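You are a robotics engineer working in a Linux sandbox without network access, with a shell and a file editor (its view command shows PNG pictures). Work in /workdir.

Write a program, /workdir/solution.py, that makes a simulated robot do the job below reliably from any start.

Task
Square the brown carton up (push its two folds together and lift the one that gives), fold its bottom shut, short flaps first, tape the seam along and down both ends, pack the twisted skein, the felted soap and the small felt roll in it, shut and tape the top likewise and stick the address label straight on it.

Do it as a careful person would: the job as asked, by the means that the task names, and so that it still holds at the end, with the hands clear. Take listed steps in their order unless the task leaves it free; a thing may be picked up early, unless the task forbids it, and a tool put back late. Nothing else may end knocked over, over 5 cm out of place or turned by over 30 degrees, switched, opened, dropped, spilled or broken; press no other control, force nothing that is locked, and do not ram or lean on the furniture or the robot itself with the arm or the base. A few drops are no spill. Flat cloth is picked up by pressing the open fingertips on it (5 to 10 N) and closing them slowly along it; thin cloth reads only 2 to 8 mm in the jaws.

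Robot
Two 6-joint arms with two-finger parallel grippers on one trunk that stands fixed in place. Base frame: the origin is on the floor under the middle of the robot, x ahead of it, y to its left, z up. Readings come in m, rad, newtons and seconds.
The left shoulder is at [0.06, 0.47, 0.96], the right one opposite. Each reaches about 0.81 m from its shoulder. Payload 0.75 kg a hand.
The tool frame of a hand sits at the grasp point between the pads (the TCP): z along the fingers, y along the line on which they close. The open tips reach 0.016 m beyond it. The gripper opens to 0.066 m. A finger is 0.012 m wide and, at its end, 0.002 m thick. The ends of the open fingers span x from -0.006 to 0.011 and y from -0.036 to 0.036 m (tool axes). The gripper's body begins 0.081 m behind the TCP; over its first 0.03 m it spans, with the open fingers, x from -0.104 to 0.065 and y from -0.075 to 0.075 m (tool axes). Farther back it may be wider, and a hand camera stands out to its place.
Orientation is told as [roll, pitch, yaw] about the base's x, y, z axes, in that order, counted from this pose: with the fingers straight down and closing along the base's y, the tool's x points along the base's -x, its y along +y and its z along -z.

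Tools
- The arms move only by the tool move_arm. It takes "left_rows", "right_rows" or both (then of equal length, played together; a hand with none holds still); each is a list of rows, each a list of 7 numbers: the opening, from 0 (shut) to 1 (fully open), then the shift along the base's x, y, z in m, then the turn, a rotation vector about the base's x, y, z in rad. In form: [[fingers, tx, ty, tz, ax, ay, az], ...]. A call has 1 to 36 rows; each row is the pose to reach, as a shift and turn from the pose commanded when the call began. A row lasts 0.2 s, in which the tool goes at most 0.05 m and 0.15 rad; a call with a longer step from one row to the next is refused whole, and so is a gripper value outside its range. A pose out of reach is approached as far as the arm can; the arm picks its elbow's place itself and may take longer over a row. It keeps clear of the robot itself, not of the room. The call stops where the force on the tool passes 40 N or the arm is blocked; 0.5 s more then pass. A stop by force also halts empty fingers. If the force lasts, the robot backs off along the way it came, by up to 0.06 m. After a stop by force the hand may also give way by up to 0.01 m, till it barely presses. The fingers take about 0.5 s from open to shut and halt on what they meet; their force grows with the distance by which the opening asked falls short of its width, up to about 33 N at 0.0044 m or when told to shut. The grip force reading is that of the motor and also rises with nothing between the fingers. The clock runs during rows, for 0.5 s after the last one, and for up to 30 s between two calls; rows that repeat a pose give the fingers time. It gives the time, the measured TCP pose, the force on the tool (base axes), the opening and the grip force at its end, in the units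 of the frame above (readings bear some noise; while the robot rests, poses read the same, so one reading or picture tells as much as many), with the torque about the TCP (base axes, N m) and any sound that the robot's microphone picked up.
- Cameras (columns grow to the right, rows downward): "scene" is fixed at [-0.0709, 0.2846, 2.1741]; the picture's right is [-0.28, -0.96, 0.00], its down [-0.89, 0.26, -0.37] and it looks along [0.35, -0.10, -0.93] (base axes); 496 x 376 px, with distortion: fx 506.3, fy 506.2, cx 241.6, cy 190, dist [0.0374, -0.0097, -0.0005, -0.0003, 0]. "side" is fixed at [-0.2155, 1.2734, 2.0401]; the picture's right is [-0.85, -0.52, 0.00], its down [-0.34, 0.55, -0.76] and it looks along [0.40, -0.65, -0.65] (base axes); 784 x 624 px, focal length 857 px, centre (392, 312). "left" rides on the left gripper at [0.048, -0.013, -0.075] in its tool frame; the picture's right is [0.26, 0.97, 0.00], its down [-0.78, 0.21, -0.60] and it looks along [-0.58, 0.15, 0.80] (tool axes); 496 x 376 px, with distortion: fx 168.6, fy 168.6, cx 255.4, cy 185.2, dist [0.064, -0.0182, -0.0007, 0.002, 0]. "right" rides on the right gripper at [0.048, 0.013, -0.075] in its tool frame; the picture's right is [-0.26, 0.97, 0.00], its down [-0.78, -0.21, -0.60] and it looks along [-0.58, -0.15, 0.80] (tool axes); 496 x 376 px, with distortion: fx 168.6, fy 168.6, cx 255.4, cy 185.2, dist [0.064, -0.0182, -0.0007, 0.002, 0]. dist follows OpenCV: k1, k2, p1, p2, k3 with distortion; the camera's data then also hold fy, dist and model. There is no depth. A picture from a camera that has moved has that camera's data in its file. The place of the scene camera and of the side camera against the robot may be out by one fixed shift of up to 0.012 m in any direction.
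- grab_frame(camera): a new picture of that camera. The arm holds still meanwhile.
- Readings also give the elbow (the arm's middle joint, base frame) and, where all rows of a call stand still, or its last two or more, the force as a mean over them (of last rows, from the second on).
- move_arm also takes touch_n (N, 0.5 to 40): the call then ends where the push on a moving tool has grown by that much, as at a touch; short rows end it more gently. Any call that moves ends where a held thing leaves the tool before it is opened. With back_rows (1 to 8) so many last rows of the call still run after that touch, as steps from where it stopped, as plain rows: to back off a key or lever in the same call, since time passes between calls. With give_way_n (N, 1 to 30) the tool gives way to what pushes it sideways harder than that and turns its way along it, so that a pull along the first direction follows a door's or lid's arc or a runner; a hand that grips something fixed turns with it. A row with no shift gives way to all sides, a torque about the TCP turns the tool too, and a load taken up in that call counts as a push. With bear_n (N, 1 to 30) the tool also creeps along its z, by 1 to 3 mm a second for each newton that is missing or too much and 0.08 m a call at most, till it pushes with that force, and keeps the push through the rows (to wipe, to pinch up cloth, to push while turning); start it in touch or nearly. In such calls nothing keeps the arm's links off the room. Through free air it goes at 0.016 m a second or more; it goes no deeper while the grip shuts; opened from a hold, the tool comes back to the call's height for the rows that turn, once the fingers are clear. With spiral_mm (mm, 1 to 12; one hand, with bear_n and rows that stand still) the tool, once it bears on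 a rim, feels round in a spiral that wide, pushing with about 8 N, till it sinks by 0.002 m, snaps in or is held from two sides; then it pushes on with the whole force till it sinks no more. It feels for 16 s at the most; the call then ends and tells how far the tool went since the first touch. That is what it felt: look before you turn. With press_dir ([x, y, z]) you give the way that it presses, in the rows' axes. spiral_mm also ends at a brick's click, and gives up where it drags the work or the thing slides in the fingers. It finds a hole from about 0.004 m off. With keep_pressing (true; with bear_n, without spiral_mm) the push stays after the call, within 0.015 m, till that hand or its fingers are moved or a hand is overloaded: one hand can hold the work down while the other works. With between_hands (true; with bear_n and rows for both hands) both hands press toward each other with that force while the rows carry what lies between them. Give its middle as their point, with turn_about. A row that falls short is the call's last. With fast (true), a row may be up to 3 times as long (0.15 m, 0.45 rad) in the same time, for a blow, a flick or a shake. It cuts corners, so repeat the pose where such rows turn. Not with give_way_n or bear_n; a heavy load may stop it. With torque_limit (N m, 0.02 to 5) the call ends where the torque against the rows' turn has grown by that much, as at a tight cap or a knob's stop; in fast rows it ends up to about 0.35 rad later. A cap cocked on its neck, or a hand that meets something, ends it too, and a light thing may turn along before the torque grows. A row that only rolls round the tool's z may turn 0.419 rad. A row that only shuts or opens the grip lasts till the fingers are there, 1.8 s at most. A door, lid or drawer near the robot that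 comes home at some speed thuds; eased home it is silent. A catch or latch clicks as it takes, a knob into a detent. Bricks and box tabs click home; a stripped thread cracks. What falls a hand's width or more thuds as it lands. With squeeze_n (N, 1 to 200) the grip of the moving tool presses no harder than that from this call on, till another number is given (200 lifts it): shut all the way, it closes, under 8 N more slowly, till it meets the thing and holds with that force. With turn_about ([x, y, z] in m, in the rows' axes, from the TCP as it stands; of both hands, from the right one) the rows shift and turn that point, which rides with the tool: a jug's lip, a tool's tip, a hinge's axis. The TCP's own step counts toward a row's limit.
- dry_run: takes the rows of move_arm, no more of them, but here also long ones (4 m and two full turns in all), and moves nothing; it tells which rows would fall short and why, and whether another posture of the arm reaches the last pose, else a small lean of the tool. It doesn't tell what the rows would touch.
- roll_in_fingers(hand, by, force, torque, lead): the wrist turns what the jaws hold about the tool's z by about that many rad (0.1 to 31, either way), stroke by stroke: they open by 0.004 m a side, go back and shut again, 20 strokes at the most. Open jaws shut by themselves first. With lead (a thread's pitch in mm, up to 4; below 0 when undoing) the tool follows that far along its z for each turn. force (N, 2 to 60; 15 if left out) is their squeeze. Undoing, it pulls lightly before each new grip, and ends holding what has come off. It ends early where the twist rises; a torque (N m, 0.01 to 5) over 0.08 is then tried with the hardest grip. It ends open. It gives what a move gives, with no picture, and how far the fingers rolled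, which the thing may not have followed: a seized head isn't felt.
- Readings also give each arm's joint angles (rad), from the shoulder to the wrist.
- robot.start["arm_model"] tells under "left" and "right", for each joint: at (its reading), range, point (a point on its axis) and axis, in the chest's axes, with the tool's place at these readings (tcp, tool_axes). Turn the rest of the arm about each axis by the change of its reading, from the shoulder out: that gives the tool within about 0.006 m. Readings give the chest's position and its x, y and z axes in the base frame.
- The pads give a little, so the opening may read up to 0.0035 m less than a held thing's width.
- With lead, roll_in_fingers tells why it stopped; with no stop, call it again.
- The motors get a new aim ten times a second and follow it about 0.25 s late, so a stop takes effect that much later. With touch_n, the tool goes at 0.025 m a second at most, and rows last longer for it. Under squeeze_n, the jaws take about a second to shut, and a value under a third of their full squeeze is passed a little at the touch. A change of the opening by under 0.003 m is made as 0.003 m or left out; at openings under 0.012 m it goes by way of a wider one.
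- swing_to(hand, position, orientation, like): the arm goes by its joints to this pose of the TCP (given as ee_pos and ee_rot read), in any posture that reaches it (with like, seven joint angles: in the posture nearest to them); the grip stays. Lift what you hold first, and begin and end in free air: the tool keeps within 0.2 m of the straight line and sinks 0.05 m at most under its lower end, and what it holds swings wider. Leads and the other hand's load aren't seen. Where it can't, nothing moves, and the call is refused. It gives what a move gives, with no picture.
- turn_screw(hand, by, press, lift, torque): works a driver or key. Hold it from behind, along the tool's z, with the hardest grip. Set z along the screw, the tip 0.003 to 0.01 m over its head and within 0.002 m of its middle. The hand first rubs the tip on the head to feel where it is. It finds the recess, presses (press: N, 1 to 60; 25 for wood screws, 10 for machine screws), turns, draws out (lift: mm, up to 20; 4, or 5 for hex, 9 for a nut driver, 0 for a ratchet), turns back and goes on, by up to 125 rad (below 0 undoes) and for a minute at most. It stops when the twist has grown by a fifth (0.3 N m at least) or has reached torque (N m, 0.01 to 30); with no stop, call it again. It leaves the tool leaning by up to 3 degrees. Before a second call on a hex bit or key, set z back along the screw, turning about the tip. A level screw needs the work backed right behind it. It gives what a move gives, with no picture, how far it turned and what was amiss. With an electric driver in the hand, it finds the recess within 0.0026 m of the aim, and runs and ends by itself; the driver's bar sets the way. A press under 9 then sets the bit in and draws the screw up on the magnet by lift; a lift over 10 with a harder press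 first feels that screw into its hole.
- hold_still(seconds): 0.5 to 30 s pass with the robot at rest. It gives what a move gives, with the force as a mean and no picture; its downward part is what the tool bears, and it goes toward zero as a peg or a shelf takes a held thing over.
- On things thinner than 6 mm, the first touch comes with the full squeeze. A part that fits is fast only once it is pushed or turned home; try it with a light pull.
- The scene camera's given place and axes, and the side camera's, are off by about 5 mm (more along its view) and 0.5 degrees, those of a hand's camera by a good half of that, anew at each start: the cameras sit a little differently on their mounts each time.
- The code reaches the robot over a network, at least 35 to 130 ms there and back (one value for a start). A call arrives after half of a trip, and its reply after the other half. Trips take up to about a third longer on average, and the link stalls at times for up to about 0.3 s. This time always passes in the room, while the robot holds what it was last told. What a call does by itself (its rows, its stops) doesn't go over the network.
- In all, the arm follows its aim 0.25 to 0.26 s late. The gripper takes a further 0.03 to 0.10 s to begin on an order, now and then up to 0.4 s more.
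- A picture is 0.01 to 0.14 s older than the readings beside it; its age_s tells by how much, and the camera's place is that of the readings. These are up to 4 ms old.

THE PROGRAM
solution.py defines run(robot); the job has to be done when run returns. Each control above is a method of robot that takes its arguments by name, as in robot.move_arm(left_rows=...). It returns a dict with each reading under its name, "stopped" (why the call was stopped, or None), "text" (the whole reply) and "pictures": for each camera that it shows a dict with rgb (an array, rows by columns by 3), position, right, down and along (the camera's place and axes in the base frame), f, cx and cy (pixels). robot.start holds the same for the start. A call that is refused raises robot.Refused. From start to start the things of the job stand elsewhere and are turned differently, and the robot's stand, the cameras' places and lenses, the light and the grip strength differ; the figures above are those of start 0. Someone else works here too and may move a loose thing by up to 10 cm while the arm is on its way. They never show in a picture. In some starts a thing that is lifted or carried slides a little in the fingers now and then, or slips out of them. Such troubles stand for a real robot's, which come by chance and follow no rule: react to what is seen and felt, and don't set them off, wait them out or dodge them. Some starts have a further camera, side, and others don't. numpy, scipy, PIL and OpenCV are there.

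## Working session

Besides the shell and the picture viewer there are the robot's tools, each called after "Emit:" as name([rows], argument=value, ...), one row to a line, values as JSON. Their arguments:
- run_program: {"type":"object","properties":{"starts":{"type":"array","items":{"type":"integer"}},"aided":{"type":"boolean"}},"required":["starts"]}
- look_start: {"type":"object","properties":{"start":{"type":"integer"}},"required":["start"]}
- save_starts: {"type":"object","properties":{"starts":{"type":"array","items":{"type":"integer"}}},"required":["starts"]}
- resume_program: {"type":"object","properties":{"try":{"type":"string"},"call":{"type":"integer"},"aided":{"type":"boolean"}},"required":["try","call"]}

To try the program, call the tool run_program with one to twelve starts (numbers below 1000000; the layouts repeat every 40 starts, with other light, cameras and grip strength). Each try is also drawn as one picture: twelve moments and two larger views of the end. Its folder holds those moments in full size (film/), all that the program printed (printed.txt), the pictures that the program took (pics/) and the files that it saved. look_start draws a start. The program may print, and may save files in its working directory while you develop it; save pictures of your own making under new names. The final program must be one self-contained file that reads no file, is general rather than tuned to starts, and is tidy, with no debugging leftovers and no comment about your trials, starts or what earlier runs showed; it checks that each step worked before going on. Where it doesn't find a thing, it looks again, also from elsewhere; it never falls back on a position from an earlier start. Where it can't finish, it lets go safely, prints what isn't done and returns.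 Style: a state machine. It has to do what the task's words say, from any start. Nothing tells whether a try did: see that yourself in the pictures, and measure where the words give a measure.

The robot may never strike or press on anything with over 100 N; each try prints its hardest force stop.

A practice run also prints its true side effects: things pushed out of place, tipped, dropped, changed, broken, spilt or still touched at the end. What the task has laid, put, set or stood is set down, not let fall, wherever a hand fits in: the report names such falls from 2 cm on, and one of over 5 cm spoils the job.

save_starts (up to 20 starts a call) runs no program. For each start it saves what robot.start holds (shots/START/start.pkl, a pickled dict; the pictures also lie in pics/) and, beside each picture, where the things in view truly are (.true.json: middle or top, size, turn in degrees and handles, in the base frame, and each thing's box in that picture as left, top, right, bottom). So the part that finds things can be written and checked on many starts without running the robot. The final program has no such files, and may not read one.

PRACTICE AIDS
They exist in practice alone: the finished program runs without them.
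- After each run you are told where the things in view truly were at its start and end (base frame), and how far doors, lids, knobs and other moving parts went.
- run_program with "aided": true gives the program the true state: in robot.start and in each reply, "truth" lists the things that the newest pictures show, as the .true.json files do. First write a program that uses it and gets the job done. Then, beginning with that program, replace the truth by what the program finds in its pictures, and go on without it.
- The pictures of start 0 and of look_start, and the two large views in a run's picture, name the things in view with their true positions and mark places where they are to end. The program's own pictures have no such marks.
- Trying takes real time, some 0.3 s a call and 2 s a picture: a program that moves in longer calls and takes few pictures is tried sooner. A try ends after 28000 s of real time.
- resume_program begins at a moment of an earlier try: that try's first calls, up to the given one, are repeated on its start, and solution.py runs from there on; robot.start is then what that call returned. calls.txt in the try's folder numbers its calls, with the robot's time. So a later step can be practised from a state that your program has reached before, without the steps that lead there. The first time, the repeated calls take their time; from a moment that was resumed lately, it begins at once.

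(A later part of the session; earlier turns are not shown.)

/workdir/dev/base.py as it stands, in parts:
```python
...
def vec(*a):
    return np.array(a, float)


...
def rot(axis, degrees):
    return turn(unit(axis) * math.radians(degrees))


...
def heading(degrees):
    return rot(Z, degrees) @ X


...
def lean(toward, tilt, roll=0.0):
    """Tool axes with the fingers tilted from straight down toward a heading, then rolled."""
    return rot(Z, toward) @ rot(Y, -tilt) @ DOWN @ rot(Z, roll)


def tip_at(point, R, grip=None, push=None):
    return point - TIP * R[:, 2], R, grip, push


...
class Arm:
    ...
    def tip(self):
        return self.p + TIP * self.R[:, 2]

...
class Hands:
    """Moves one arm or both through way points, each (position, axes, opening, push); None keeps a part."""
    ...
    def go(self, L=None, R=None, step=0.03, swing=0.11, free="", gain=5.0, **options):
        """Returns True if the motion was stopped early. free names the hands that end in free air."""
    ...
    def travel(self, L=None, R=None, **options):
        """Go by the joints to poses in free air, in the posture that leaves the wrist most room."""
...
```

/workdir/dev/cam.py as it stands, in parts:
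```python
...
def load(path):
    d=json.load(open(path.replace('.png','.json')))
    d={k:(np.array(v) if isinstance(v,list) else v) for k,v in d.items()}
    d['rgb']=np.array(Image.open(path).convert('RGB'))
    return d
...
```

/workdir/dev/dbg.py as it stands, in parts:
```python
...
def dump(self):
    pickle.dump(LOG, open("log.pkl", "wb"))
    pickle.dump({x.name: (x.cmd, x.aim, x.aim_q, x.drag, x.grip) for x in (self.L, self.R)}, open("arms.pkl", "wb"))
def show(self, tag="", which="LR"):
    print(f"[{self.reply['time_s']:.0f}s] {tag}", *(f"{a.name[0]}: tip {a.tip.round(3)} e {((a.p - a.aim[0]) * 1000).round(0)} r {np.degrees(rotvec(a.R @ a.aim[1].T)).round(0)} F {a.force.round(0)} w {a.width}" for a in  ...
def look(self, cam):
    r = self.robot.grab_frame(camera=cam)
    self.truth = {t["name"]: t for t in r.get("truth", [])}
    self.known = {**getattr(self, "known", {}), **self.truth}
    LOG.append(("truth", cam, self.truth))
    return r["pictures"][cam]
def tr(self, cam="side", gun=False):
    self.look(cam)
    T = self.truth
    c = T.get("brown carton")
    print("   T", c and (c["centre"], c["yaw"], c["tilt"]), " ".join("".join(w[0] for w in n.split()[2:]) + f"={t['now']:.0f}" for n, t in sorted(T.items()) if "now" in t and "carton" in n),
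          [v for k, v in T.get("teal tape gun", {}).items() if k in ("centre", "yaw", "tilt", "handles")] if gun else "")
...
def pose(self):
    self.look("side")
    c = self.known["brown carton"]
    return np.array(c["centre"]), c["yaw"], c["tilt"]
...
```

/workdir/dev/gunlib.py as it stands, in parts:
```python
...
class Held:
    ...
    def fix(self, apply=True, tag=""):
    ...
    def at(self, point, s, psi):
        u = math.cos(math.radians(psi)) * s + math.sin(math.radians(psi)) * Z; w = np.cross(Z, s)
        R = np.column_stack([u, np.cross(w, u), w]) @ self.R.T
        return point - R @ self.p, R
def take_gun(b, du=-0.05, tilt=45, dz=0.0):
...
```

```bash
cd /workdir/dev; cat dbg.py; echo ------; cat gunlib.py; echo ------; cat e3.py; echo -----; cat mont.py; echo ----; cat cam.py; echo ----; cat plog.py
```

```text
# ---------------------------------------------------------------- development aids
import pickle
np.set_printoptions(precision=4, suppress=True, linewidth=200)
LOG = []
_go = Hands.go
def go(self, *a, **k):
    r = _go(self, *a, **k)
    for x in (self.L, self.R):
        if x.missed:
            print(f"  REACH {x.name} short by {x.missed:.3f} going to {x.aim[0].round(3)} q {x.aim_q.round(2)}"); x.missed = 0.0
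    self.n = getattr(self, "n", 0) + 1
    extra = [l for l in self.reply["text"].split("\n") if not l.startswith(("left", "right", "chest", "time_s", "truth", "stops so far"))]
    if r and "as much as was asked" not in self.reply["stopped"]:
        print("  STOP", self.reply["stopped"][:200])
    elif extra and not r:
        print("  TEXT", " | ".join(extra)[:300])
    LOG.append(({x.name: (x.cmd, x.aim) for x in (self.L, self.R)}, {k: v for k, v in self.reply.items() if k not in ("pictures", "truth", "text")}))
    return r
Hands.go = go
def dump(self):
    pickle.dump(LOG, open("log.pkl", "wb"))
    pickle.dump({x.name: (x.cmd, x.aim, x.aim_q, x.drag, x.grip) for x in (self.L, self.R)}, open("arms.pkl", "wb"))
def show(self, tag="", which="LR"):
    print(f"[{self.reply['time_s']:.0f}s] {tag}", *(f"{a.name[0]}: tip {a.tip.round(3)} e {((a.p - a.aim[0]) * 1000).round(0)} r {np.degrees(rotvec(a.R @ a.aim[1].T)).round(0)} F {a.force.round(0)} w {a.width}" for a in (self.L, self.R) if a.name[0].upper() in which))
def look(self, cam):
    r = self.robot.grab_frame(camera=cam)
    self.truth = {t["name"]: t for t in r.get("truth", [])}
    self.known = {**getattr(self, "known", {}), **self.truth}
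    LOG.append(("truth", cam, self.truth))
    return r["pictures"][cam]
def tr(self, cam="side", gun=False):
    self.look(cam)
    T = self.truth
    c = T.get("brown carton")
    print("   T", c and (c["centre"], c["yaw"], c["tilt"]), " ".join("".join(w[0] for w in n.split()[2:]) + f"={t['now']:.0f}" for n, t in sorted(T.items()) if "now" in t and "carton" in n),
          [v for k, v in T.get("teal tape gun", {}).items() if k in ("centre", "yaw", "tilt", "handles")] if gun else "")
Hands.dump, Hands.show, Hands.look, Hands.tr = dump, show, look, tr
def pose(self):
    self.look("side")
    c = self.known["brown carton"]
    return np.array(c["centre"]), c["yaw"], c["tilt"]
def wall(self):
    T = self.truth
    return T["brown carton left wall"]["now"] if "brown carton left wall" in T else 180 - T["brown carton back wall"]["now"]
Hands.pose, Hands.wall = pose, wall
def gun(self, cam="side"):
    self.look(cam)
    t = self.truth.get("teal tape gun")
    if t:
        a = self.R
        print("   G", t["centre"], t["yaw"], t["tilt"], t["foot_top_z"], t["handles"], "| in hand", (a.R.T @ (np.array(t["centre"]) - a.p) * 1000).round(0), (a.R.T @ (np.array(t["handles"][0]) - a.p) * 1000).round(0), [k for k in self.truth if "tape" in k])
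    return t
Hands.gun = gun
def reach_note(self):
    print("   q", self.L.q.round(2), self.R.q.round(2))
Hands.joints = reach_note
------
ROLLER = vec(0.1415, -0.0505, 0)
HANDLE = vec(-0.093, -0.018, 0)
def align(a, b):
    c = np.cross(unit(a), unit(b))
    return turn(c / max(norm(c), 1e-9) * math.atan2(norm(c), unit(a) @ unit(b)))
class Held:
    def __init__(self, b, g, yaw):
        self.b = b; G = rot(Z, yaw)
        self.R = b.R.R.T @ G; self.p = b.R.R.T @ (g + G @ ROLLER - b.R.p)
    def now(self):
        a = self.b.R
        return a.p + a.R @ self.p, a.R @ self.R
    def fix(self, apply=True, tag=""):
        self.b.look("side"); t = self.b.truth.get("teal tape gun")
        if not t:
            self.b.look("left"); t = self.b.truth.get("teal tape gun")
        a = self.b.R; r, G = self.now()
        c, h = np.array(t["centre"]), np.array(t["handles"][0])
        G2 = align(G @ HANDLE, h - c) @ G; r2 = c + G2 @ ROLLER
        print(f"   {tag} roller {r2.round(3)} off(uvw) {(G.T @ (r2 - r) * 1000).round(0)} rot {np.degrees(G.T @ rotvec(G2 @ G.T)).round(0)} yaw {t['yaw']} tilt {t['tilt']} z {t['foot_top_z']} F {a.force.round(0)} w {a.width}", [k for k in self.b.truth if "tape" in k and "gun" not in k])
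        if apply:
            self.R, self.p = a.R.T @ G2, a.R.T @ (r2 - a.p)
    def at(self, point, s, psi):
        u = math.cos(math.radians(psi)) * s + math.sin(math.radians(psi)) * Z; w = np.cross(Z, s)
        R = np.column_stack([u, np.cross(w, u), w]) @ self.R.T
        return point - R @ self.p, R
def take_gun(b, du=-0.05, tilt=45, dz=0.0):
    t = b.gun(); g = np.array(t["centre"]); yaw = t["yaw"]
    u, v = heading(yaw), heading(yaw + 90)
    p = g + du * u - 0.018 * v + dz * Z; R = lean(yaw, tilt)
    b.go(R=(p + 0.12 * Z, R, 1), free="R")
    b.go(R=(p + 0.04 * Z, R, 1), free="R")
    b.go(R=(p, R), step=0.015)
    b.go(R=[(None, None, 0)] * 4)
    h = Held(b, g, yaw)
    b.go(R=(p + 0.12 * Z, R, None, 3.5 * Z), step=0.02); h.fix(tag="lifted")
    return h
------
def square(b, c, yaw):
    e = heading(yaw); n = np.cross(Z, e); c = vec(c[0], c[1], 0.74)
    RL = lean(yaw, 13); RR = lean(yaw + 180, 18)
    pl = c - 0.121 * e; pr = c + 0.261 * e
    b.go(L=tip_at(pl + 0.10 * Z, RL, 0.6), R=tip_at(pr + 0.10 * Z, RR, 0), free="LR")
    b.go(L=tip_at(pl + 0.02 * Z, RL), R=tip_at(pr + 0.02 * Z, RR), step=0.02, free="LR")
    b.go(L=tip_at(pl + 0.001 * Z, RL), R=tip_at(pr, RR), step=0.004); b.show("touch")
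    zl, zr = b.L.tip[2] - 0.74, b.R.tip[2] - 0.74 + 0.0045
    b.go(L=tip_at(pl + zl * Z, RL), R=tip_at(pr + zr * Z, RR), step=0.005)
    b.go(L=tip_at(pl + 0.013 * e + zl * Z, RL, None, 2 * e), R=tip_at(pr - 0.013 * e + zr * Z, RR, None, -2 * e), step=0.005)
    pl, pr = b.L.tip.copy(), b.R.tip.copy(); print('hover', pr[2] - 0.74 - zr + 0.0045)
    def slide(th):
        return np.interp(th, [30, 90], [0, 0.08]) * e
    def arc(th):
        t = math.radians(th)
        return pr + slide(th) + 0.14 * (math.cos(t) - 1) * e + (0.14 * math.sin(t) - np.interp(th, [30, 90], [0, 0.025])) * Z
    def force(th):
        return np.interp(th, [0, 10, 30, 60, 90], [17, 15, 10, 7, 6])
    def at(ts):
        b.go(L=[tip_at(pl + slide(t) + np.interp(t, [30, 90], [0, 0.008]) * Z, lean(yaw, np.interp(t, [30, 85], [13, 52])), None, force(t) * e) for t in ts],
             R=[tip_at(arc(t), lean(yaw + 180, np.interp(t, [40, 90], [18, 0])), None, -force(t) * e) for t in ts], step=0.01)
        b.show(ts[-1]); b.tr()
    at([0, 2, 4, 6, 8, 10]); assert b.wall() > 5; at([14, 18, 22, 26, 30]); at([40, 50, 60]); at([70, 80, 90])
    top = b.R.tip.copy(); RR = b.R.aim[1]
    b.go(R=tip_at(top - 0.004 * Z, RR, None, -5 * e - 10 * Z), step=0.005); b.show(); b.tr()
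    b.go(L=tip_at(b.L.tip + 0.03 * Z - 0.06 * e, b.L.aim[1], None, 0 * e)); b.go(L=tip_at(pl + 0.18 * Z - 0.1 * e, RL)); b.show(); b.tr()
    def over(th):
        t = math.radians(th)
        return top + 0.12 * math.cos(t) * e + 0.12 * (math.sin(t) - 1) * Z - 0.004 * Z
    for end in (120, 150):
        b.go(R=[tip_at(over(t), RR, None, np.interp(t, [90, 120], [1, 0.3]) * (-4 * e - 10 * Z)) for t in range(end - 25, end + 1, 5)], step=0.01); b.show(end, "R"); b.tr()
    b.go(R=[tip_at(over(t), RR, None, 0 * e) for t in range(end, 49, -10)], step=0.02); b.show(end, "R"); b.tr()

def run(robot):
    b = Hands(robot)
    c, yaw, _ = b.pose()
    square(b, c, yaw)
    robot.hold_still(seconds=10); b.tr()
    b.dump()
-----
import sys
from PIL import Image, ImageDraw
def mont(out, files, cols=2, scale=1.0, rot=False, crop=None):
    ims=[]
    for f in files:
        im=Image.open(f).convert('RGB')
        if crop: im=im.crop(crop)
        if rot: im=im.rotate(180)
        im=im.resize((int(im.width*scale),int(im.height*scale)),Image.LANCZOS)
        ImageDraw.Draw(im).text((3,3),f.split('/')[-1],fill=(255,0,0))
        ims.append(im)
    w=max(i.width for i in ims); h=max(i.height for i in ims)
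    W=Image.new('RGB',(w*cols,h*((len(ims)+cols-1)//cols)))
    for i,im in enumerate(ims): W.paste(im,((i%cols)*w,(i//cols)*h))
    W.save(out)
if __name__=='__main__':
    import argparse
    a=argparse.ArgumentParser(); a.add_argument('files',nargs='+'); a.add_argument('-o',default='/workdir/tmp/a.png'); a.add_argument('-c',type=int,default=2); a.add_argument('-s',type=float,default=1.0); a.add_argument('-r',action='store_true'); a.add_argument('-k',default=None)
    n=a.parse_args(); mont(n.o,n.files,n.c,n.s,n.r,tuple(map(int,n.k.split(','))) if n.k else None)
----
import json, numpy as np, cv2
from PIL import Image
def load(path):
    d=json.load(open(path.replace('.png','.json')))
    d={k:(np.array(v) if isinstance(v,list) else v) for k,v in d.items()}
    d['rgb']=np.array(Image.open(path).convert('RGB'))
    return d
def K(p): return np.array([[p['f'],0,p['cx']],[0,p.get('fy',p['f']),p['cy']],[0,0,1.]])
def proj(p,P):
    P=np.asarray(P,float); sh=P.shape[:-1]
    c=(P.reshape(-1,3)-p['position'])@np.array([p['right'],p['down'],p['along']]).T
    x,y=c[:,0]/c[:,2],c[:,1]/c[:,2]
    k1,k2,p1,p2,k3=p.get('dist',np.zeros(5)); r2=x*x+y*y; s=1+k1*r2+k2*r2*r2+k3*r2**3
    u=x*s+2*p1*x*y+p2*(r2+2*x*x); v=y*s+p1*(r2+2*y*y)+2*p2*x*y
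    out=np.stack([u*p['f']+p['cx'],v*p.get('fy',p['f'])+p['cy']],-1)
    out[(c[:,2]<=0)|(r2>4)]=-1e4
    return out.reshape(*sh,2)
def ray(p,uv):
    uv=np.asarray(uv,float).reshape(-1,1,2)
    n=cv2.undistortPoints(uv,K(p),np.asarray(p.get('dist',np.zeros(5)),float)).reshape(-1,2)
    return n[:,:1]*p['right']+n[:,1:]*p['down']+p['along']
def onz(p,uv,z):
    d=ray(p,uv); return p['position']+d*((z-p['position'][2])/d[:,2:])
def ortho(p,x0,x1,y0,y1,z,res=0.001,grid=0.05):
    xs=np.arange(x1,x0,-res); ys=np.arange(y1,y0,-res)
    P=np.stack([*np.meshgrid(xs,ys,indexing='ij'),np.full((len(xs),len(ys)),z)],-1)
    uv=proj(p,P).astype(np.float32)
    im=cv2.remap(p['rgb'],uv[...,0],uv[...,1],cv2.INTER_CUBIC)
    if grid:
        for x in np.arange(np.ceil(x0/grid)*grid,x1,grid):
            r=int(round((x1-x)/res)); cv2.line(im,(0,r),(12,r),(255,0,0),1); cv2.putText(im,f'{x:.2f}',(14,r+4),0,0.35,(255,0,0))
            for y in np.arange(np.ceil(y0/grid)*grid,y1,grid):
                cv2.circle(im,(int(round((y1-y)/res)),r),1,(255,0,0),-1)
        for y in np.arange(np.ceil(y0/grid)*grid,y1,grid):
            c=int(round((y1-y)/res)); cv2.line(im,(c,0),(c,12),(255,0,0),1); cv2.putText(im,f'{y:.2f}',(c-14,22),0,0.35,(255,0,0))
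    return im
def save(path,im): Image.fromarray(im).save(path)
----
import pickle, sys
exec(open('/workdir/dev/base.py').read())
np.set_printoptions(precision=1, suppress=True, linewidth=200)
run=sys.argv[1]; st = pickle.load(open(f'/workdir/shots/{int(run.split("start")[1])%40}/start.pkl','rb'))
L = [x for x in pickle.load(open(f'/workdir/runs/{run}/log.pkl','rb')) if x[0]!='truth']
A=[Arm(n,st) for n in ('left','right')]
for i in range(int(sys.argv[2]),int(sys.argv[3])):
    c,r=L[i]; out=[]
    for a in A:
        a.read(r); aim=c[a.name][1]
        out.append(f"{(a.tip-[0,0,.74])*1000} e{(a.p-aim[0])*1000} F{a.force}")
    print(i,*out)
```

View /workdir/start0/pics/000_side.png

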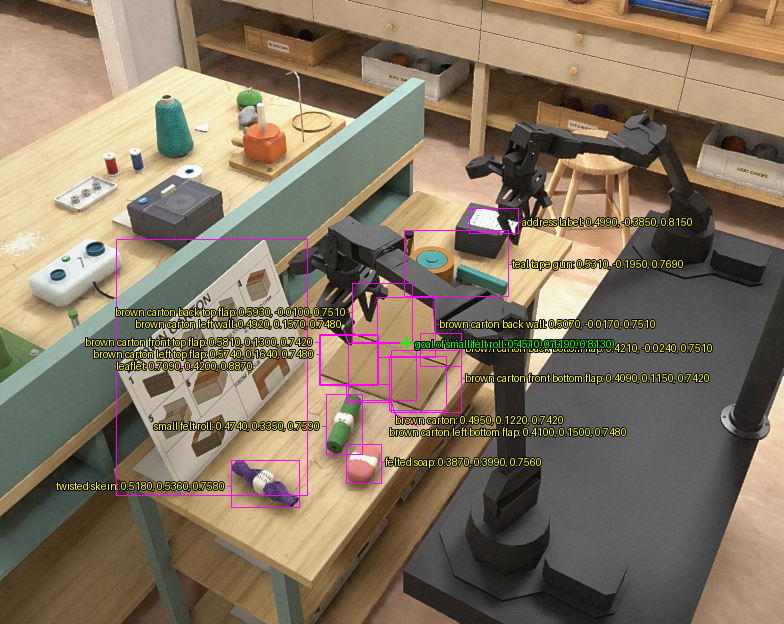

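```bash
cd /workdir; cat shots/2/pics/000_side.true.json | python3 -c "
import json,sys
d=json.load(sys.stdin)
for t in (d if isinstance(d,list) else d.get('things',d)): print(t)
"; cat dev/e9.py; ls runs/027_start2 runs/027_start2/*/ | head -60; python3 dev/lay.py | head -50
```

```text
{'name': 'brown carton', 'centre': [0.379, 0.138, 0.742], 'size': [0.21, 0.101, 0.004], 'yaw': -82.0, 'tilt': 0, 'foot_top_z': [0.74, 0.743]}
{'name': 'twisted skein', 'centre': [0.294, 0.369, 0.758], 'size': [0.15, 0.038, 0.037], 'yaw': -112.0, 'tilt': 0, 'foot_top_z': [0.74, 0.777], 'box': [200, 274, 229, 329]}
{'name': 'brown carton inside', 'top': [0.335, 0.132, 0.813], 'size': [0.198, 0.128], 'yaw': -82.0}
{'name': 'felted soap', 'centre': [0.41, 0.369, 0.756], 'size': [0.082, 0.054, 0.032], 'yaw': 144.0, 'tilt': 0, 'foot_top_z': [0.74, 0.772], 'box': [239, 261, 279, 286]}
{'name': 'small felt roll', 'centre': [0.496, 0.365, 0.759], 'size': [0.13, 0.037, 0.038], 'yaw': -94.0, 'tilt': 0, 'foot_top_z': [0.74, 0.778], 'box': [268, 232, 297, 264]}
{'name': 'address label', 'centre': [0.541, -0.487, 0.815], 'size': [0.076, 0.114, 0.0], 'yaw': -92.0, 'tilt': 0, 'foot_top_z': [0.814, 0.816], 'box': [609, 439, 690, 510]}
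{'name': 'brown carton back bottom flap', 'centre': [0.312, -0.013, 0.751], 'handles': [[0.29, -0.05, 0.751]], 'moves': 'turns', 'axis': [0.14, -0.99, 0.0], 'pivot': [0.348, -0.008, 0.751], 'now': 0.0, 'shut_open': [90.0, 0.0], 'box': [293, 368, 357, 434]}
{'name': 'brown carton back wall', 'centre': [0.398, -0.001, 0.751], 'moves': 'turns', 'axis': [-0.99, -0.14, 0.0], 'pivot': [0.412, -0.105, 0.749], 'now': 178.0, 'shut_open': [90.0, 0.0], 'box': [317, 342, 439, 392]}
{'name': 'leaflet', 'centre': [0.634, 0.27, 0.887], 'size': [0.42, 0.121, 0.295], 'yaw': -90.0, 'tilt': 0, 'foot_top_z': [0.74, 1.035], 'box': [286, 92, 459, 315]}
{'name': 'brown carton left wall', 'centre': [0.374, 0.172, 0.748], 'moves': 'turns', 'axis': [-0.99, -0.14, 0.0], 'pivot': [0.384, 0.103, 0.749], 'now': 2.0, 'shut_open': [90.0, 0.0], 'box': [265, 306, 345, 366]}
{'name': 'brown carton left top flap', 'centre': [0.456, 0.184, 0.748], 'handles': [[0.483, 0.187, 0.748]], 'moves': 'turns', 'axis': [-0.14, 0.99, -0.03], 'pivot': [0.42, 0.179, 0.748], 'now': 0.0, 'shut_open': [90.0, 0.0], 'box': [299, 289, 339, 330]}
{'name': 'brown carton front bottom flap', 'centre': [0.293, 0.126, 0.742], 'handles': [[0.262, 0.156, 0.742]], 'moves': 'turns', 'axis': [-0.14, 0.99, 0.0], 'pivot': [0.329, 0.131, 0.742], 'now': 0.0, 'shut_open': [90.0, 0.0], 'box': [240, 357, 321, 412]}
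{'name': 'brown carton left bottom flap', 'centre': [0.292, 0.161, 0.748], 'handles': [[0.268, 0.135, 0.749]], 'moves': 'turns', 'axis': [0.14, -0.99, 0.03], 'pivot': [0.328, 0.166, 0.748], 'now': 0.0, 'shut_open': [90.0, 0.0], 'box': [241, 334, 317, 389]}
{'name': 'brown carton back top flap', 'centre': [0.483, 0.011, 0.751], 'handles': [[0.51, 0.014, 0.751]], 'moves': 'turns', 'axis': [-0.14, 0.99, 0.0], 'pivot': [0.448, 0.006, 0.751], 'now': 0.0, 'shut_open': [90.0, 0.0], 'box': [373, 315, 459, 386]}
{'name': 'brown carton front top flap', 'centre': [0.464, 0.149, 0.742], 'handles': [[0.491, 0.153, 0.742]], 'moves': 'turns', 'axis': [0.14, -0.99, 0.0], 'pivot': [0.429, 0.144, 0.742], 'now': 0.0, 'shut_open': [90.0, 0.0]}
{'name': 'teal tape gun', 'centre': [0.481, -0.309, 0.769], 'size': [0.307, 0.125, 0.058], 'yaw': -6.0, 'tilt': 0, 'foot_top_z': [0.74, 0.798], 'handles': [[0.386, -0.316, 0.769]], 'box': [473, 397, 623, 508]}
def run(robot):
    b = Hands(robot)
    c, yaw, _ = b.pose(); e = heading(yaw); n = np.cross(Z, e)
    h = take_gun(b)
    s = -n; a = c + 0.19 * e + 0.05 * n; a[2] = 0.7525 + 0.012
    b.go(L=tip_at(c + 0.04 * e + 0.05 * n + 0.06 * Z, lean(yaw + 10, 25), 1.0), free="L")
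    b.go(L=tip_at(c + 0.04 * e + 0.05 * n + 0.008 * Z, lean(yaw + 10, 25), 1.0, -6 * Z), step=0.01); b.show("L", "L")
    psi = -105
    b.travel(R=h.at(a + 0.10 * Z, s, psi)); h.fix(tag="above"); b.joints()
    b.go(R=h.at(a + 0.03 * Z, s, psi), free="R"); h.fix(tag="near")
    for k, f in enumerate((3, 8, 16)):
        b.go(R=(*h.at(a + 0.04 * k * s, s, psi), None, -f * Z), step=0.005); h.fix(False, f)
        b.go(R=h.at(a + 0.04 * (k + 1) * s, s, psi), step=0.005); h.fix(False, "drawn"); b.look("left")
    b.go(R=(*h.at(a + 0.05 * Z + 0.13 * s, s, psi), None, 3 * Z), step=0.005); h.fix(False, "up"); b.look("left")
    b.dump()
runs/027_start2:
arms.pkl
calls.txt
film
film.png
log.pkl
pics
printed.txt
solution.py

runs/027_start2/film/:
00_0s.png
01_6s.png
02_6s.png
03_13s.png
04_19s.png
05_19s.png
06_25s.png
07_25s.png
08_30s.png
09_35s.png
10_35s.png
11_36s.png

runs/027_start2/pics/:
000_left.json
000_left.png
000_right.json
000_right.png
000_scene.json
000_scene.png
000_side.json
000_side.png
001_side.json
001_side.png
002_side.json
002_side.png
009_side.json
009_side.png
015_side.json
015_side.png
017_side.json
017_side.png
019_side.json
019_side.png
022_side.json
022_side.png
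023_left.json
023_left.png
025_side.json
025_side.png
027_side.json
027_side.png
028_left.json
028_left.png
031_side.json
031_side.png
033_side.json
033_side.png
034_left.json
0 [0.495 0.122] -85 L 0.042 0.042  R 0.018 0.017 gun [0.531, -0.195] -3 lab [0.499, -0.385] -81 leaf [0.709, 0.42] -88
1 [0.465 0.11 ] -90 L 0.064 0.034  R 0.043 0.041 gun [0.489, -0.243] 6 lab [0.495, -0.41] -90 leaf [0.684, 0.32] -90
2 [0.379 0.138] -82 L 0.096 0.042  R 0.170 0.160 gun [0.481, -0.309] -6 lab [0.541, -0.487] -92 leaf [0.634, 0.27] -90
3 [0.375 0.128] -95 L 0.078 0.029  R 0.149 0.030 gun [0.451, -0.232] 23 lab [0.299, -0.443] -115 leaf [0.584, 0.32] -90
4 [0.415 0.21 ] -90.0 hidden ['teal tape gun']
5 [0.422 0.247] -72 L 0.028 0.025  R 0.089 0.089 gun [0.539, -0.127] 11 lab [0.499, -0.306] -103 leaf [0.638, 0.352] -85
6 [0.515 0.11 ] -90.0 hidden ['teal tape gun']
7 [0.365 0.09 ] -71 L 0.088 0.073  R 0.074 0.074 gun [0.422, -0.276] -4 lab [0.535, -0.46] -86 leaf [0.634, 0.27] -90
8 [0.46  0.125] -87 L 0.027 0.025  R 0.094 0.088 gun [0.514, -0.268] 3 lab [0.563, -0.435] -72 leaf [0.718, 0.324] -89
9 [0.388 0.106] -79 L 0.108 0.013  R 0.058 0.055 gun [0.472, -0.237] -3 lab [0.451, -0.46] -56 leaf [0.661, 0.258] -89
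10 [0.418 0.103] -82 L 0.023 0.010  R 0.040 0.019 gun [0.515, -0.215] 11 lab [0.562, -0.438] -71 leaf [0.661, 0.271] -86
11 [0.41  0.197] -84 L 0.072 0.042  R 0.148 0.067 gun [0.55, -0.167] 16 lab [0.622, -0.394] -72 leaf [0.727, 0.4] -90
12 [0.436 0.102] -91 L 0.048 0.048  R 0.098 0.042 gun [0.508, -0.246] -5 lab [0.556, -0.432] -110 leaf [0.656, 0.356] -87
13 [0.443 0.173] -70 L 0.300 0.047  R 0.046 0.034 gun [0.591, -0.128] 9 lab [0.596, -0.326] -115 leaf [0.716, 0.388] -86
14 [0.465 0.21 ] -90 L 0.127 0.079  R 0.044 0.042 gun [0.489, -0.144] 6 lab [0.495, -0.31] -90 leaf [0.684, 0.42] -90
15 [ 0.417 -0.014] -77 L 0.030 0.028  R 0.057 0.057 gun [0.504, -0.354] -6 lab [0.38, -0.538] -120 leaf [0.618, 0.208] -91
16 [0.415 0.01 ] -90.0 hidden ['teal tape gun']
17 [0.385 0.048] -78 L 0.041 0.041  R 0.106 0.103 gun [0.494, -0.35] 14 lab [0.587, -0.532] -105 leaf [0.662, 0.243] -96
18 [0.415 0.21 ] -90 L 0.147 0.003  R 0.044 0.042 gun [0.439, -0.144] 6 lab [0.445, -0.31] -90 leaf [0.634, 0.42] -90
19 [0.456 0.031] -105 L 0.041 0.041  R 0.108 0.018 gun [0.49, -0.312] 4 lab [0.539, -0.529] -100 leaf [0.677, 0.23] -91
20 [0.403 0.141] -80 L 0.045 0.019  R 0.119 0.109 gun [0.504, -0.255] -3 lab [0.406, -0.417] -109 leaf [0.661, 0.308] -86
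21 [0.483 0.067] -98 L 0.093 0.093  R 0.093 0.050 gun [0.603, -0.22] 20 lab [0.571, -0.427] -76 leaf [0.734, 0.32] -90
22 [0.387 0.214] -90 L 0.067 0.060  R 0.073 0.046 gun [0.439, -0.144] 6 lab [0.445, -0.31] -90 leaf [0.634, 0.42] -90
23 [0.439 0.115] -77 L 0.109 0.094  R 0.064 0.062 gun [0.554, -0.25] 31 lab [0.649, -0.476] -80 leaf [0.734, 0.27] -90Traceback (most recent call last):
  File "/workdir/dev/lay.py", line 19, in <module>
    T=things(s); c=T['brown carton']; e=H(c['yaw']); n=H(c['yaw']+90); C=np.array(c['centre'][:2])
                   ~^^^^^^^^^^^^^^^^
KeyError: 'brown carton'
```

```bash
cd /workdir/dev; cat > e10.py <<'EOF'
def run(robot):
    b = Hands(robot)
    c, yaw, _ = b.pose(); e = heading(yaw); n = np.cross(Z, e)
    h = take_gun(b)
    s = -n; a = c - 0.035 * e + 0.045 * n; a[2] = 0.75 + 0.012
    b.go(L=tip_at(c - 0.16 * e + 0.0 * n + 0.2 * Z, lean(yaw + 10, 25), 1.0), free="L")
    psi = -125
    b.travel(R=h.at(a + 0.10 * Z, s, psi)); h.fix(tag="above"); b.joints()
    b.go(R=h.at(a + 0.03 * Z, s, psi), free="R"); h.fix(tag="near")
    for k, f in enumerate((6, 6, 6)):
        b.go(R=(*h.at(a + 0.04 * k * s, s, psi), None, -f * Z), step=0.005); h.fix(False, f)
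        b.go(R=h.at(a + 0.04 * (k + 1) * s, s, psi), step=0.005); h.fix(False, "drawn"); b.look("left"); b.tr()
    b.go(R=(*h.at(a + 0.05 * Z + 0.13 * s, s, psi), None, 3 * Z), step=0.005); h.fix(False, "up"); b.look("left")
    print(sorted(b.known))
    b.dump()
EOF
cat base.py dbg.py gunlib.py e10.py > ../solution.py
```

```text
(no output)
```

Emit:
run_program(starts=[2], aided=true)

```text
start 2: the program ran to its end; ended at 33 s after 34 calls; force stops 0; side effects: order gun is still touched; picture: runs/028_start2/film.png
truly, at the start (base frame, m): brown carton middle [0.379, 0.138, 0.742], turned -82.0 degrees; twisted skein middle [0.294, 0.369, 0.758], turned -112.0 degrees; brown carton inside top [0.335, 0.132, 0.813], turned -82.0 degrees; felted soap middle [0.41, 0.369, 0.756], turned 144.0 degrees; small felt roll middle [0.496, 0.365, 0.759], turned -94.0 degrees; address label middle [0.541, -0.487, 0.815], turned -92.0 degrees; brown carton back bottom flap middle [0.312, -0.013, 0.751], turned to 0.0 degrees (shut 90.0, open 0.0); brown carton back wall middle [0.398, -0.001, 0.751], turned to 178.0 degrees (shut 90.0, open 0.0); leaflet middle [0.634, 0.27, 0.887], turned -90.0 degrees; brown carton left wall middle [0.374, 0.172, 0.748], turned to 2.0 degrees (shut 90.0, open 0.0); brown carton left top flap middle [0.456, 0.184, 0.748], turned to 0.0 degrees (shut 90.0, open 0.0); brown carton front bottom flap middle [0.293, 0.126, 0.742], turned to 0.0 degrees (shut 90.0, open 0.0); brown carton left bottom flap middle [0.292, 0.161, 0.748], turned to 0.0 degrees (shut 90.0, open 0.0); brown carton back top flap middle [0.483, 0.011, 0.751], turned to 0.0 degrees (shut 90.0, open 0.0); brown carton front top flap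 middle [0.464, 0.149, 0.742], turned to 0.0 degrees (shut 90.0, open 0.0); teal tape gun middle [0.481, -0.309, 0.769], turned -6.0 degrees
truly, at the end (base frame, m): brown carton middle [0.379, 0.138, 0.742], turned -82.0 degrees; twisted skein middle [0.294, 0.369, 0.758], turned -112.0 degrees; brown carton inside top [0.335, 0.132, 0.813], turned -82.0 degrees; felted soap middle [0.41, 0.369, 0.756], turned 144.0 degrees; small felt roll middle [0.496, 0.365, 0.759], turned -94.0 degrees; address label middle [0.541, -0.487, 0.815], turned -92.0 degrees; teal tape gun middle [0.25, 0.156, 0.947], turned 8.0 degrees; brown carton left wall middle [0.374, 0.172, 0.748], turned to 2.0 degrees (shut 90.0, open 0.0); brown carton left bottom flap middle [0.292, 0.161, 0.748], turned to 0.4 degrees (shut 90.0, open 0.0); brown carton front bottom flap middle [0.293, 0.126, 0.742], turned to 0.0 degrees (shut 90.0, open 0.0); brown carton left top flap middle [0.456, 0.184, 0.748], turned to 0.3 degrees (shut 90.0, open 0.0); brown carton front top flap middle [0.464, 0.149, 0.742], turned to 0.0 degrees (shut 90.0, open 0.0); leaflet middle [0.634, 0.27, 0.887], turned -90.0 degrees; brown carton back bottom flap middle [0.312, -0.013, 0.751], turned to 0.0 degrees (shut 90.0, open 0.0); brown carton back wall middle [0.398, -0.001, 0.751], turned to 178.0 degrees (shut 90.0, open 0.0); brown carton right wall middle [0.403, -0.036, 0.744], turned to 2.0 degrees (shut 90.0, open 0.0)
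truly, parts that move: brown carton back bottom flap turns from 90 (shut) to 0 (open) degrees: 0 at the start, 0 to 0 on the way, 0 at the end; brown carton back wall turns from 90 (shut) to 0 (open) degrees: 178 at the start, 178 to 178 on the way, 178 at the end; brown carton left wall turns from 90 (shut) to 0 (open) degrees: 2 at the start, 2 to 2 on the way, 2 at the end; brown carton left top flap turns from 90 (shut) to 0 (open) degrees: 0 at the start, 0 to 0.3 on the way, 0.3 at the end; brown carton front bottom flap turns from 90 (shut) to 0 (open) degrees: 0 at the start, 0 to 0 on the way, 0 at the end; brown carton left bottom flap turns from 90 (shut) to 0 (open) degrees: 0 at the start, 0 to 0.4 on the way, 0.4 at the end; brown carton back top flap turns from 90 (shut) to 0 (open) degrees: 0 at the start, 0 to 0 on the way, 0 at the end; brown carton front top flap turns from 90 (shut) to 0 (open) degrees: 0 at the start, 0 to 0 on the way, 0 at the end
   G [0.481, -0.309, 0.769] -6.0 0 [0.74, 0.798] [[0.386, -0.316, 0.769]] | in hand [-194. -290.  251.] [ -99. -296.  252.] ['teal tape gun']
   lifted roller [ 0.623 -0.335  0.889] off(uvw) [ 6. 34.  7.] rot [ 0. -1.  7.] yaw 2.0 tilt 1 z [0.857, 0.919] F [ 0.  0. -9.] w 0.022 []
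   above roller [0.393 0.19  0.855] off(uvw) [ -3. -19. -13.] rot [-0.  1. -1.] yaw 9.0 tilt 90 z [0.839, 1.164] F [ -7. -13.  -8.] w 0.022 []
   q [ 0.31 -0.16  2.17  0.44  0.91 -1.18] [1.16 0.68 0.88 0.17 0.69 2.3 ]
   near roller [0.417 0.179 0.794] off(uvw) [-2. -3. -0.] rot [ 0. -0. -0.] yaw 8.0 tilt 90 z [0.778, 1.102] F [ 1.  1. -1.] w 0.022 []
   6 roller [0.428 0.18  0.761] off(uvw) [ 0.  3. -2.] rot [-0.  0.  1.] yaw 7.0 tilt 88 z [0.744, 1.065] F [-0.  2.  7.] w 0.022 []
   drawn roller [0.393 0.172 0.761] off(uvw) [-2.  1. -3.] rot [-0.  0.  0.] yaw 8.0 tilt 87 z [0.744, 1.063] F [6. 9. 2.] w 0.022 []
   T ([0.379, 0.138, 0.742], -82.0, 0) bbf=0 btf=0 bw=178 fbf=0 ftf=0 lbf=0 ltf=0 lw=2 
   6 roller [0.393 0.172 0.761] off(uvw) [-2.  1. -3.] rot [-0.  0.  0.] yaw 8.0 tilt 87 z [0.744, 1.063] F [5. 9. 3.] w 0.022 []
   drawn roller [0.354 0.169 0.761] off(uvw) [-2.  2. -5.] rot [-0.  1.  1.] yaw 8.0 tilt 88 z [0.744, 1.063] F [ 4. 10.  2.] w 0.022 []
   T ([0.379, 0.138, 0.742], -82.0, 0) bbf=0 btf=0 bw=178 fbf=0 ftf=0 lbf=0 ltf=0 lw=2 
   6 roller [0.352 0.169 0.761] off(uvw) [-3.  1. -6.] rot [-0.  1.  0.] yaw 8.0 tilt 88 z [0.744, 1.063] F [ 4. 10.  3.] w 0.022 []
   drawn roller [0.311 0.163 0.762] off(uvw) [-4.  1. -6.] rot [-0.  1.  0.] yaw 9.0 tilt 88 z [0.744, 1.063] F [4. 9. 3.] w 0.022 []
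   T ([0.379, 0.138, 0.742], -82.0, 0) bbf=0 bw=178 fbf=0 ftf=0 lbf=0 ltf=0 lw=2 rw=2 
   up roller [0.289 0.162 0.802] off(uvw) [-3.  1. -5.] rot [-0.  1.  0.] yaw 8.0 tilt 89 z [0.785, 1.109] F [  1.   2. -10.] w 0.022 []
['address label', 'brown carton', 'brown carton back bottom flap', 'brown carton back top flap', 'brown carton back wall', 'brown carton front bottom flap', 'brown carton front top flap', 'brown carton inside', 'brown carton left bottom flap', 'brown carton left top flap', 'brown carton left wall', 'brown carton right bottom flap', 'brown carton right wall', 'felted soap', 'label feeder', 'leaflet', 'small felt roll', 'teal tape gun', 'twisted skein']
```

```bash
cd /workdir; ls runs/028_start2/pics/*left.png; python3 dev/mont.py -r -c 2 $(ls runs/028_start2/pics/*left.png | tail -4)
```

```text
runs/028_start2/pics/000_left.png
runs/028_start2/pics/021_left.png
runs/028_start2/pics/028_left.png
runs/028_start2/pics/035_left.png
runs/028_start2/pics/039_left.png
```

View /workdir/tmp/a.png

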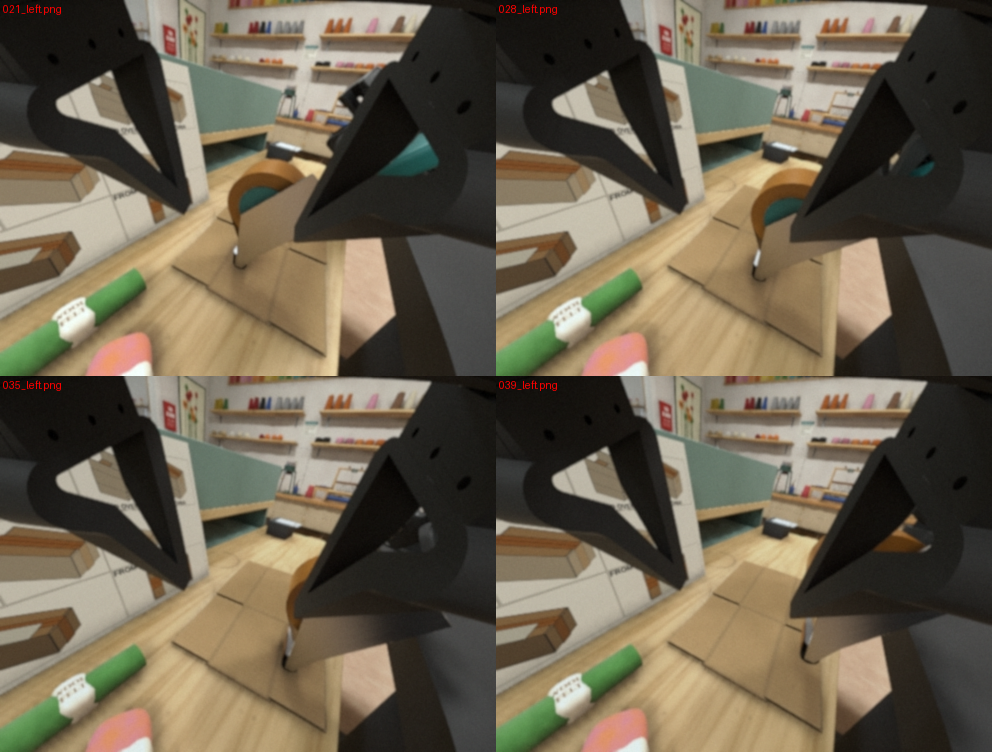

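```bash
cd /workdir/dev; cat > steps1.py <<'EOF'
TABLE = 0.74
def square(b, c, yaw, end=140):
    e = heading(yaw); n = np.cross(Z, e); c = vec(c[0], c[1], 0.74)
    RL = lean(yaw, 13); RR = lean(yaw + 180, 18)
    pl = c - 0.121 * e; pr = c + 0.261 * e
    b.go(L=tip_at(pl + 0.10 * Z, RL, 0.6), R=tip_at(pr + 0.10 * Z, RR, 0), free="LR")
    b.go(L=tip_at(pl + 0.02 * Z, RL), R=tip_at(pr + 0.02 * Z, RR), step=0.02, free="LR")
    b.go(L=tip_at(pl + 0.001 * Z, RL), R=tip_at(pr, RR), step=0.004)
    zl, zr = b.L.tip[2] - 0.74, b.R.tip[2] - 0.74 + 0.0045
    b.go(L=tip_at(pl + zl * Z, RL), R=tip_at(pr + zr * Z, RR), step=0.005)
    b.go(L=tip_at(pl + 0.013 * e + zl * Z, RL, None, 2 * e), R=tip_at(pr - 0.013 * e + zr * Z, RR, None, -2 * e), step=0.005)
    pl, pr = b.L.tip.copy(), b.R.tip.copy()
    def slide(th):
        return np.interp(th, [30, 90], [0, 0.08]) * e
    def arc(th):
        t = math.radians(th)
        return pr + slide(th) + 0.14 * (math.cos(t) - 1) * e + (0.14 * math.sin(t) - np.interp(th, [30, 90], [0, 0.025])) * Z
    def force(th):
        return np.interp(th, [0, 10, 30, 60, 90], [17, 15, 10, 7, 6])
    def at(ts):
        b.go(L=[tip_at(pl + slide(t) + np.interp(t, [30, 90], [0, 0.008]) * Z, lean(yaw, np.interp(t, [30, 85], [13, 52])), None, force(t) * e) for t in ts],
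             R=[tip_at(arc(t), lean(yaw + 180, np.interp(t, [40, 90], [18, 0])), None, -force(t) * e) for t in ts], step=0.01)
    at([0, 2, 4, 6, 8, 10]); at([14, 18, 22, 26, 30]); at([40, 50, 60, 70, 80, 90]); b.show(90); b.tr()
    top = b.R.tip.copy(); RR = b.R.aim[1]
    b.go(R=tip_at(top - 0.004 * Z, RR, None, -5 * e - 10 * Z), step=0.005)
    b.go(L=[tip_at(b.L.tip + 0.03 * Z - 0.06 * e, b.L.aim[1], None, 0 * e), tip_at(pl + 0.18 * Z - 0.1 * e, RL)], free="L")
    def over(th, push):
        t = math.radians(th)
        return tip_at(top + 0.125 * math.cos(t) * e + 0.125 * (math.sin(t) - 1) * Z - 0.004 * Z, lean(yaw + 160, np.interp(th, [100, 140], [0, 25])) @ rot(Z, -20), None, push)
    b.go(R=[over(t, np.interp(t, [90, 120], [1, 0.3]) * (-4 * e - 10 * Z)) for t in range(95, end + 1, 5)], step=0.01); b.show(end, "R"); b.tr()
    b.go(R=[over(t, 0 * e) for t in range(end, 69, -10)], step=0.02); b.show(end, "R"); b.tr()
    b.go(R=(b.R.aim[0] + 0.03 * e + 0.08 * Z,), free="R")

def roll(b, c0, c1, yaw, half, phi0, phi1, lift, force=5.0, peek=False):
    """c0, c1: grip centre before and after; the axis runs along heading(yaw) from the left hand to the right."""
    e = heading(yaw)
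    def hands(c, phi, gap, f):
        beta = np.clip(50 * math.cos(math.radians(phi)), -35, 35); Q = rot(e, phi); out = {}
        for key, s in (("L", 1), ("R", -1)):
            R = Q @ lean(yaw + 90 - 90 * s, 90 - beta)
            out[key] = tip_at(c - s * (half + gap) * e, R, 1.0, s * f * e)
        return out
    def go(poses, **k):
        return b.go(L=[p["L"] for p in poses], R=[p["R"] for p in poses], **k)
    b.travel(**hands(c0 + 0.10 * Z, phi0, 0.04, 0)); b.joints()
    go([hands(c0, phi0, 0.03, 0)], free="LR"); b.show("beside")
    go([hands(c0, phi0, 0.005, 0), hands(c0, phi0, 0.0, force)], step=0.01); b.show("squeezed"); b.tr()
    way = []
    for k in np.linspace(0, 1, 13):
        way.append(hands(c0 + (c1 - c0) * k + lift(k) * Z, phi0 + (phi1 - phi0) * k, 0, force))
    for part in (way[:4], way[4:9], way[9:]):
        go(part, step=0.02); b.show("rolling"); b.tr(); b.joints()
    go([hands(c1, phi1, 0, force)], step=0.008); b.show("down"); b.tr()
    go([hands(c1, phi1, 0.0, 0), hands(c1, phi1, 0.04, 0)], step=0.01, free="LR"); b.tr()
    go([hands(c1 + 0.12 * Z, phi1, 0.06, 0)], free="LR")
EOF
cat > e11.py <<'EOF'
def run(robot):
    b = Hands(robot)
    c, yaw, _ = b.pose()
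    square(b, c, yaw)
    c, yaw, _ = b.pose(); c[2] = TABLE
    roll(b, c + 0.075 * Z, vec(0.38, 0.0, TABLE + 0.122), yaw, 0.108, 45, -45, lambda k: np.interp(k, [0, 0.3, 0.7, 1], [0.03, 0.07, 0.05, 0.015]))
    b.look("side"); print([v for k, v in b.truth.items() if "carton" in k])
    b.dump()
EOF
cat base.py dbg.py gunlib.py steps1.py e11.py > ../solution.py
```

```text
(no output)
```

Emit:
run_program(starts=[2], aided=true)

```text
start 2: the program ran to its end; ended at 51 s after 34 calls; force stops 0; side effects: none; picture: runs/029_start2/film.png
truly, at the start (base frame, m): brown carton middle [0.379, 0.138, 0.742], turned -82.0 degrees; twisted skein middle [0.294, 0.369, 0.758], turned -112.0 degrees; brown carton inside top [0.335, 0.132, 0.813], turned -82.0 degrees; felted soap middle [0.41, 0.369, 0.756], turned 144.0 degrees; small felt roll middle [0.496, 0.365, 0.759], turned -94.0 degrees; address label middle [0.541, -0.487, 0.815], turned -92.0 degrees; brown carton back bottom flap middle [0.312, -0.013, 0.751], turned to 0.0 degrees (shut 90.0, open 0.0); brown carton back wall middle [0.398, -0.001, 0.751], turned to 178.0 degrees (shut 90.0, open 0.0); leaflet middle [0.634, 0.27, 0.887], turned -90.0 degrees; brown carton left wall middle [0.374, 0.172, 0.748], turned to 2.0 degrees (shut 90.0, open 0.0); brown carton left top flap middle [0.456, 0.184, 0.748], turned to 0.0 degrees (shut 90.0, open 0.0); brown carton front bottom flap middle [0.293, 0.126, 0.742], turned to 0.0 degrees (shut 90.0, open 0.0); brown carton left bottom flap middle [0.292, 0.161, 0.748], turned to 0.0 degrees (shut 90.0, open 0.0); brown carton back top flap middle [0.483, 0.011, 0.751], turned to 0.0 degrees (shut 90.0, open 0.0); brown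 carton front top flap middle [0.464, 0.149, 0.742], turned to 0.0 degrees (shut 90.0, open 0.0); teal tape gun middle [0.481, -0.309, 0.769], turned -6.0 degrees
truly, at the end (base frame, m): brown carton middle [0.386, 0.04, 0.742], turned -87.0 degrees; twisted skein middle [0.294, 0.369, 0.758], turned -112.0 degrees; felted soap middle [0.41, 0.369, 0.756], turned 144.0 degrees; small felt roll middle [0.496, 0.365, 0.759], turned -94.0 degrees; address label middle [0.541, -0.487, 0.815], turned -92.0 degrees; brown carton back wall middle [0.39, -0.042, 0.859], turned to 126.0 degrees (shut 90.0, open 0.0); brown carton right wall middle [0.393, -0.108, 0.799], turned to 54.0 degrees (shut 90.0, open 0.0); brown carton back bottom flap middle [0.304, -0.046, 0.859], turned to 0.1 degrees (shut 90.0, open 0.0); brown carton left wall middle [0.383, 0.105, 0.801], turned to 54.0 degrees (shut 90.0, open 0.0); brown carton back top flap middle [0.476, -0.038, 0.859], turned to 0.0 degrees (shut 90.0, open 0.0); brown carton right bottom flap middle [0.311, -0.111, 0.799], turned to 0.1 degrees (shut 90.0, open 0.0); brown carton right top flap middle [0.475, -0.104, 0.799], turned to -0.0 degrees (shut 90.0, open 0.0); brown carton left bottom flap middle [0.301, 0.101, 0.801], turned to 0.7 degrees (shut 90.0, open 0.0); brown carton left top flap middle [0.466, 0.109, 0.801], turned to 0.0 degrees (shut 90.0, open 0.0); teal tape gun middle [0.481, -0.309, 0.769], turned -6.0 degrees; leaflet middle [0.634, 0.27, 0.887], turned -90.0 degrees
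truly, parts that move: brown carton back bottom flap turns from 90 (shut) to 0 (open) degrees: 0 at the start, 0 to 0.1 on the way, 0.1 at the end; brown carton back wall turns from 90 (shut) to 0 (open) degrees: 178 at the start, 45 to 178 on the way, 126 at the end; brown carton left wall turns from 90 (shut) to 0 (open) degrees: 2 at the start, 2 to 135 on the way, 54 at the end; brown carton left top flap turns from 90 (shut) to 0 (open) degrees: 0 at the start, 0 to 0 on the way, 0 at the end; brown carton front bottom flap turns from 90 (shut) to 0 (open) degrees: 0 at the start, 0 to 0.1 on the way, 0.1 at the end; brown carton left bottom flap turns from 90 (shut) to 0 (open) degrees: 0 at the start, 0 to 0.7 on the way, 0.7 at the end; brown carton back top flap turns from 90 (shut) to 0 (open) degrees: 0 at the start, 0 to 0 on the way, 0 at the end; brown carton front top flap turns from 90 (shut) to 0 (open) degrees: 0 at the start, 0 to 0.2 on the way, 0.1 at the end
  0. -1.] F [-5.  3.  3.] w 0.066 r: tip [ 0.384 -0.098  0.865] e [-7. 10.  3.] r [0. 0. 1.] F [-6. -4.  4.] w 0.0658
   T ([0.392, 0.045, 0.742], -91.0, 0) bbf=0 btf=0 bw=144 fbf=0 ftf=0 lbf=1 ltf=-0 lw=36 rbf=0 rw=36 
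   T ([0.386, 0.039, 0.748], -87.0, 4) bbf=0 btf=0 bw=144 fbf=0 ftf=0 lbf=1 ltf=-0 lw=36 rbf=0 rw=36 
[{'name': 'brown carton', 'centre': [0.386, 0.04, 0.742], 'size': [0.21, 0.101, 0.004], 'yaw': -87.0, 'tilt': 0, 'foot_top_z': [0.74, 0.743]}, {'name': 'brown carton inside', 'top': [0.342, 0.038, 0.813], 'size': [0.198, 0.128], 'yaw': -87.0}, {'name': 'brown carton back wall', 'centre': [0.39, -0.042, 0.859], 'moves': 'turns', 'axis': [-1.0, -0.05, 0.0], 'pivot': [0.395, -0.147, 0.857], 'now': 126.0, 'shut_open': [90.0, 0.0]}, {'name': 'brown carton right wall', 'centre': [0.393, -0.108, 0.799], 'moves': 'turns', 'axis': [-1.0, -0.05, 0.0], 'pivot': [0.391, -0.065, 0.743], 'now': 54.0, 'shut_open': [90.0, 0.0]}, {'name': 'brown carton back bottom flap', 'centre': [0.304, -0.046, 0.859], 'handles': [[0.278, -0.082, 0.859]], 'moves': 'turns', 'axis': [0.05, -1.0, 0.0], 'pivot': [0.339, -0.045, 0.859], 'now': 0.1, 'shut_open': [90.0, 0.0]}, {'name': 'brown carton left wall', 'centre': [0.383, 0.105, 0.801], 'moves': 'turns', 'axis': [-1.0, -0.05, 0.0], 'pivot': [0.385, 0.063, 0.857], 'now': 54.0, 'shut_open': [90.0, 0.0]}, {'name': 'brown carton back top flap', 'centre': [0.476, -0.038, 0.859], 'handles': [[0.504, -0.037, 0.859]], 'moves': 'turns', 'axis': [-0.05, 1.0, 0.0], 'pivot': [0.441, -0.04, 0.859], 'now': 0.0, 'shut_open': [90.0, 0.0]}, {'name': 'brown carton right bottom flap', 'centre': [0.311, -0.111, 0.799], 'handles': [[0.283, -0.1, 0.781]], 'moves': 'turns', 'axis': [-0.03, 0.59, -0.81], 'pivot': [0.346, -0.11, 0.799], 'now': 0.1, 'shut_open': [90.0, 0.0]}, {'name': 'brown carton right top flap', 'centre': [0.475, -0.104, 0.799], 'handles': [[0.503, -0.103, 0.799]], 'moves': 'turns', 'axis': [0.03, -0.59, 0.81], 'pivot': [0.44, -0.106, 0.799], 'now': -0.0, 'shut_open':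 [90.0, 0.0]}, {'name': 'brown carton left bottom flap', 'centre': [0.301, 0.101, 0.801], 'handles': [[0.274, 0.086, 0.819]], 'moves': 'turns', 'axis': [0.03, -0.59, 0.81], 'pivot': [0.336, 0.103, 0.801], 'now': 0.7, 'shut_open': [90.0, 0.0]}, {'name': 'brown carton left top flap', 'centre': [0.466, 0.109, 0.801], 'handles': [[0.493, 0.11, 0.801]], 'moves': 'turns', 'axis': [-0.03, 0.59, -0.81], 'pivot': [0.43, 0.107, 0.801], 'now': 0.0, 'shut_open': [90.0, 0.0]}]
```

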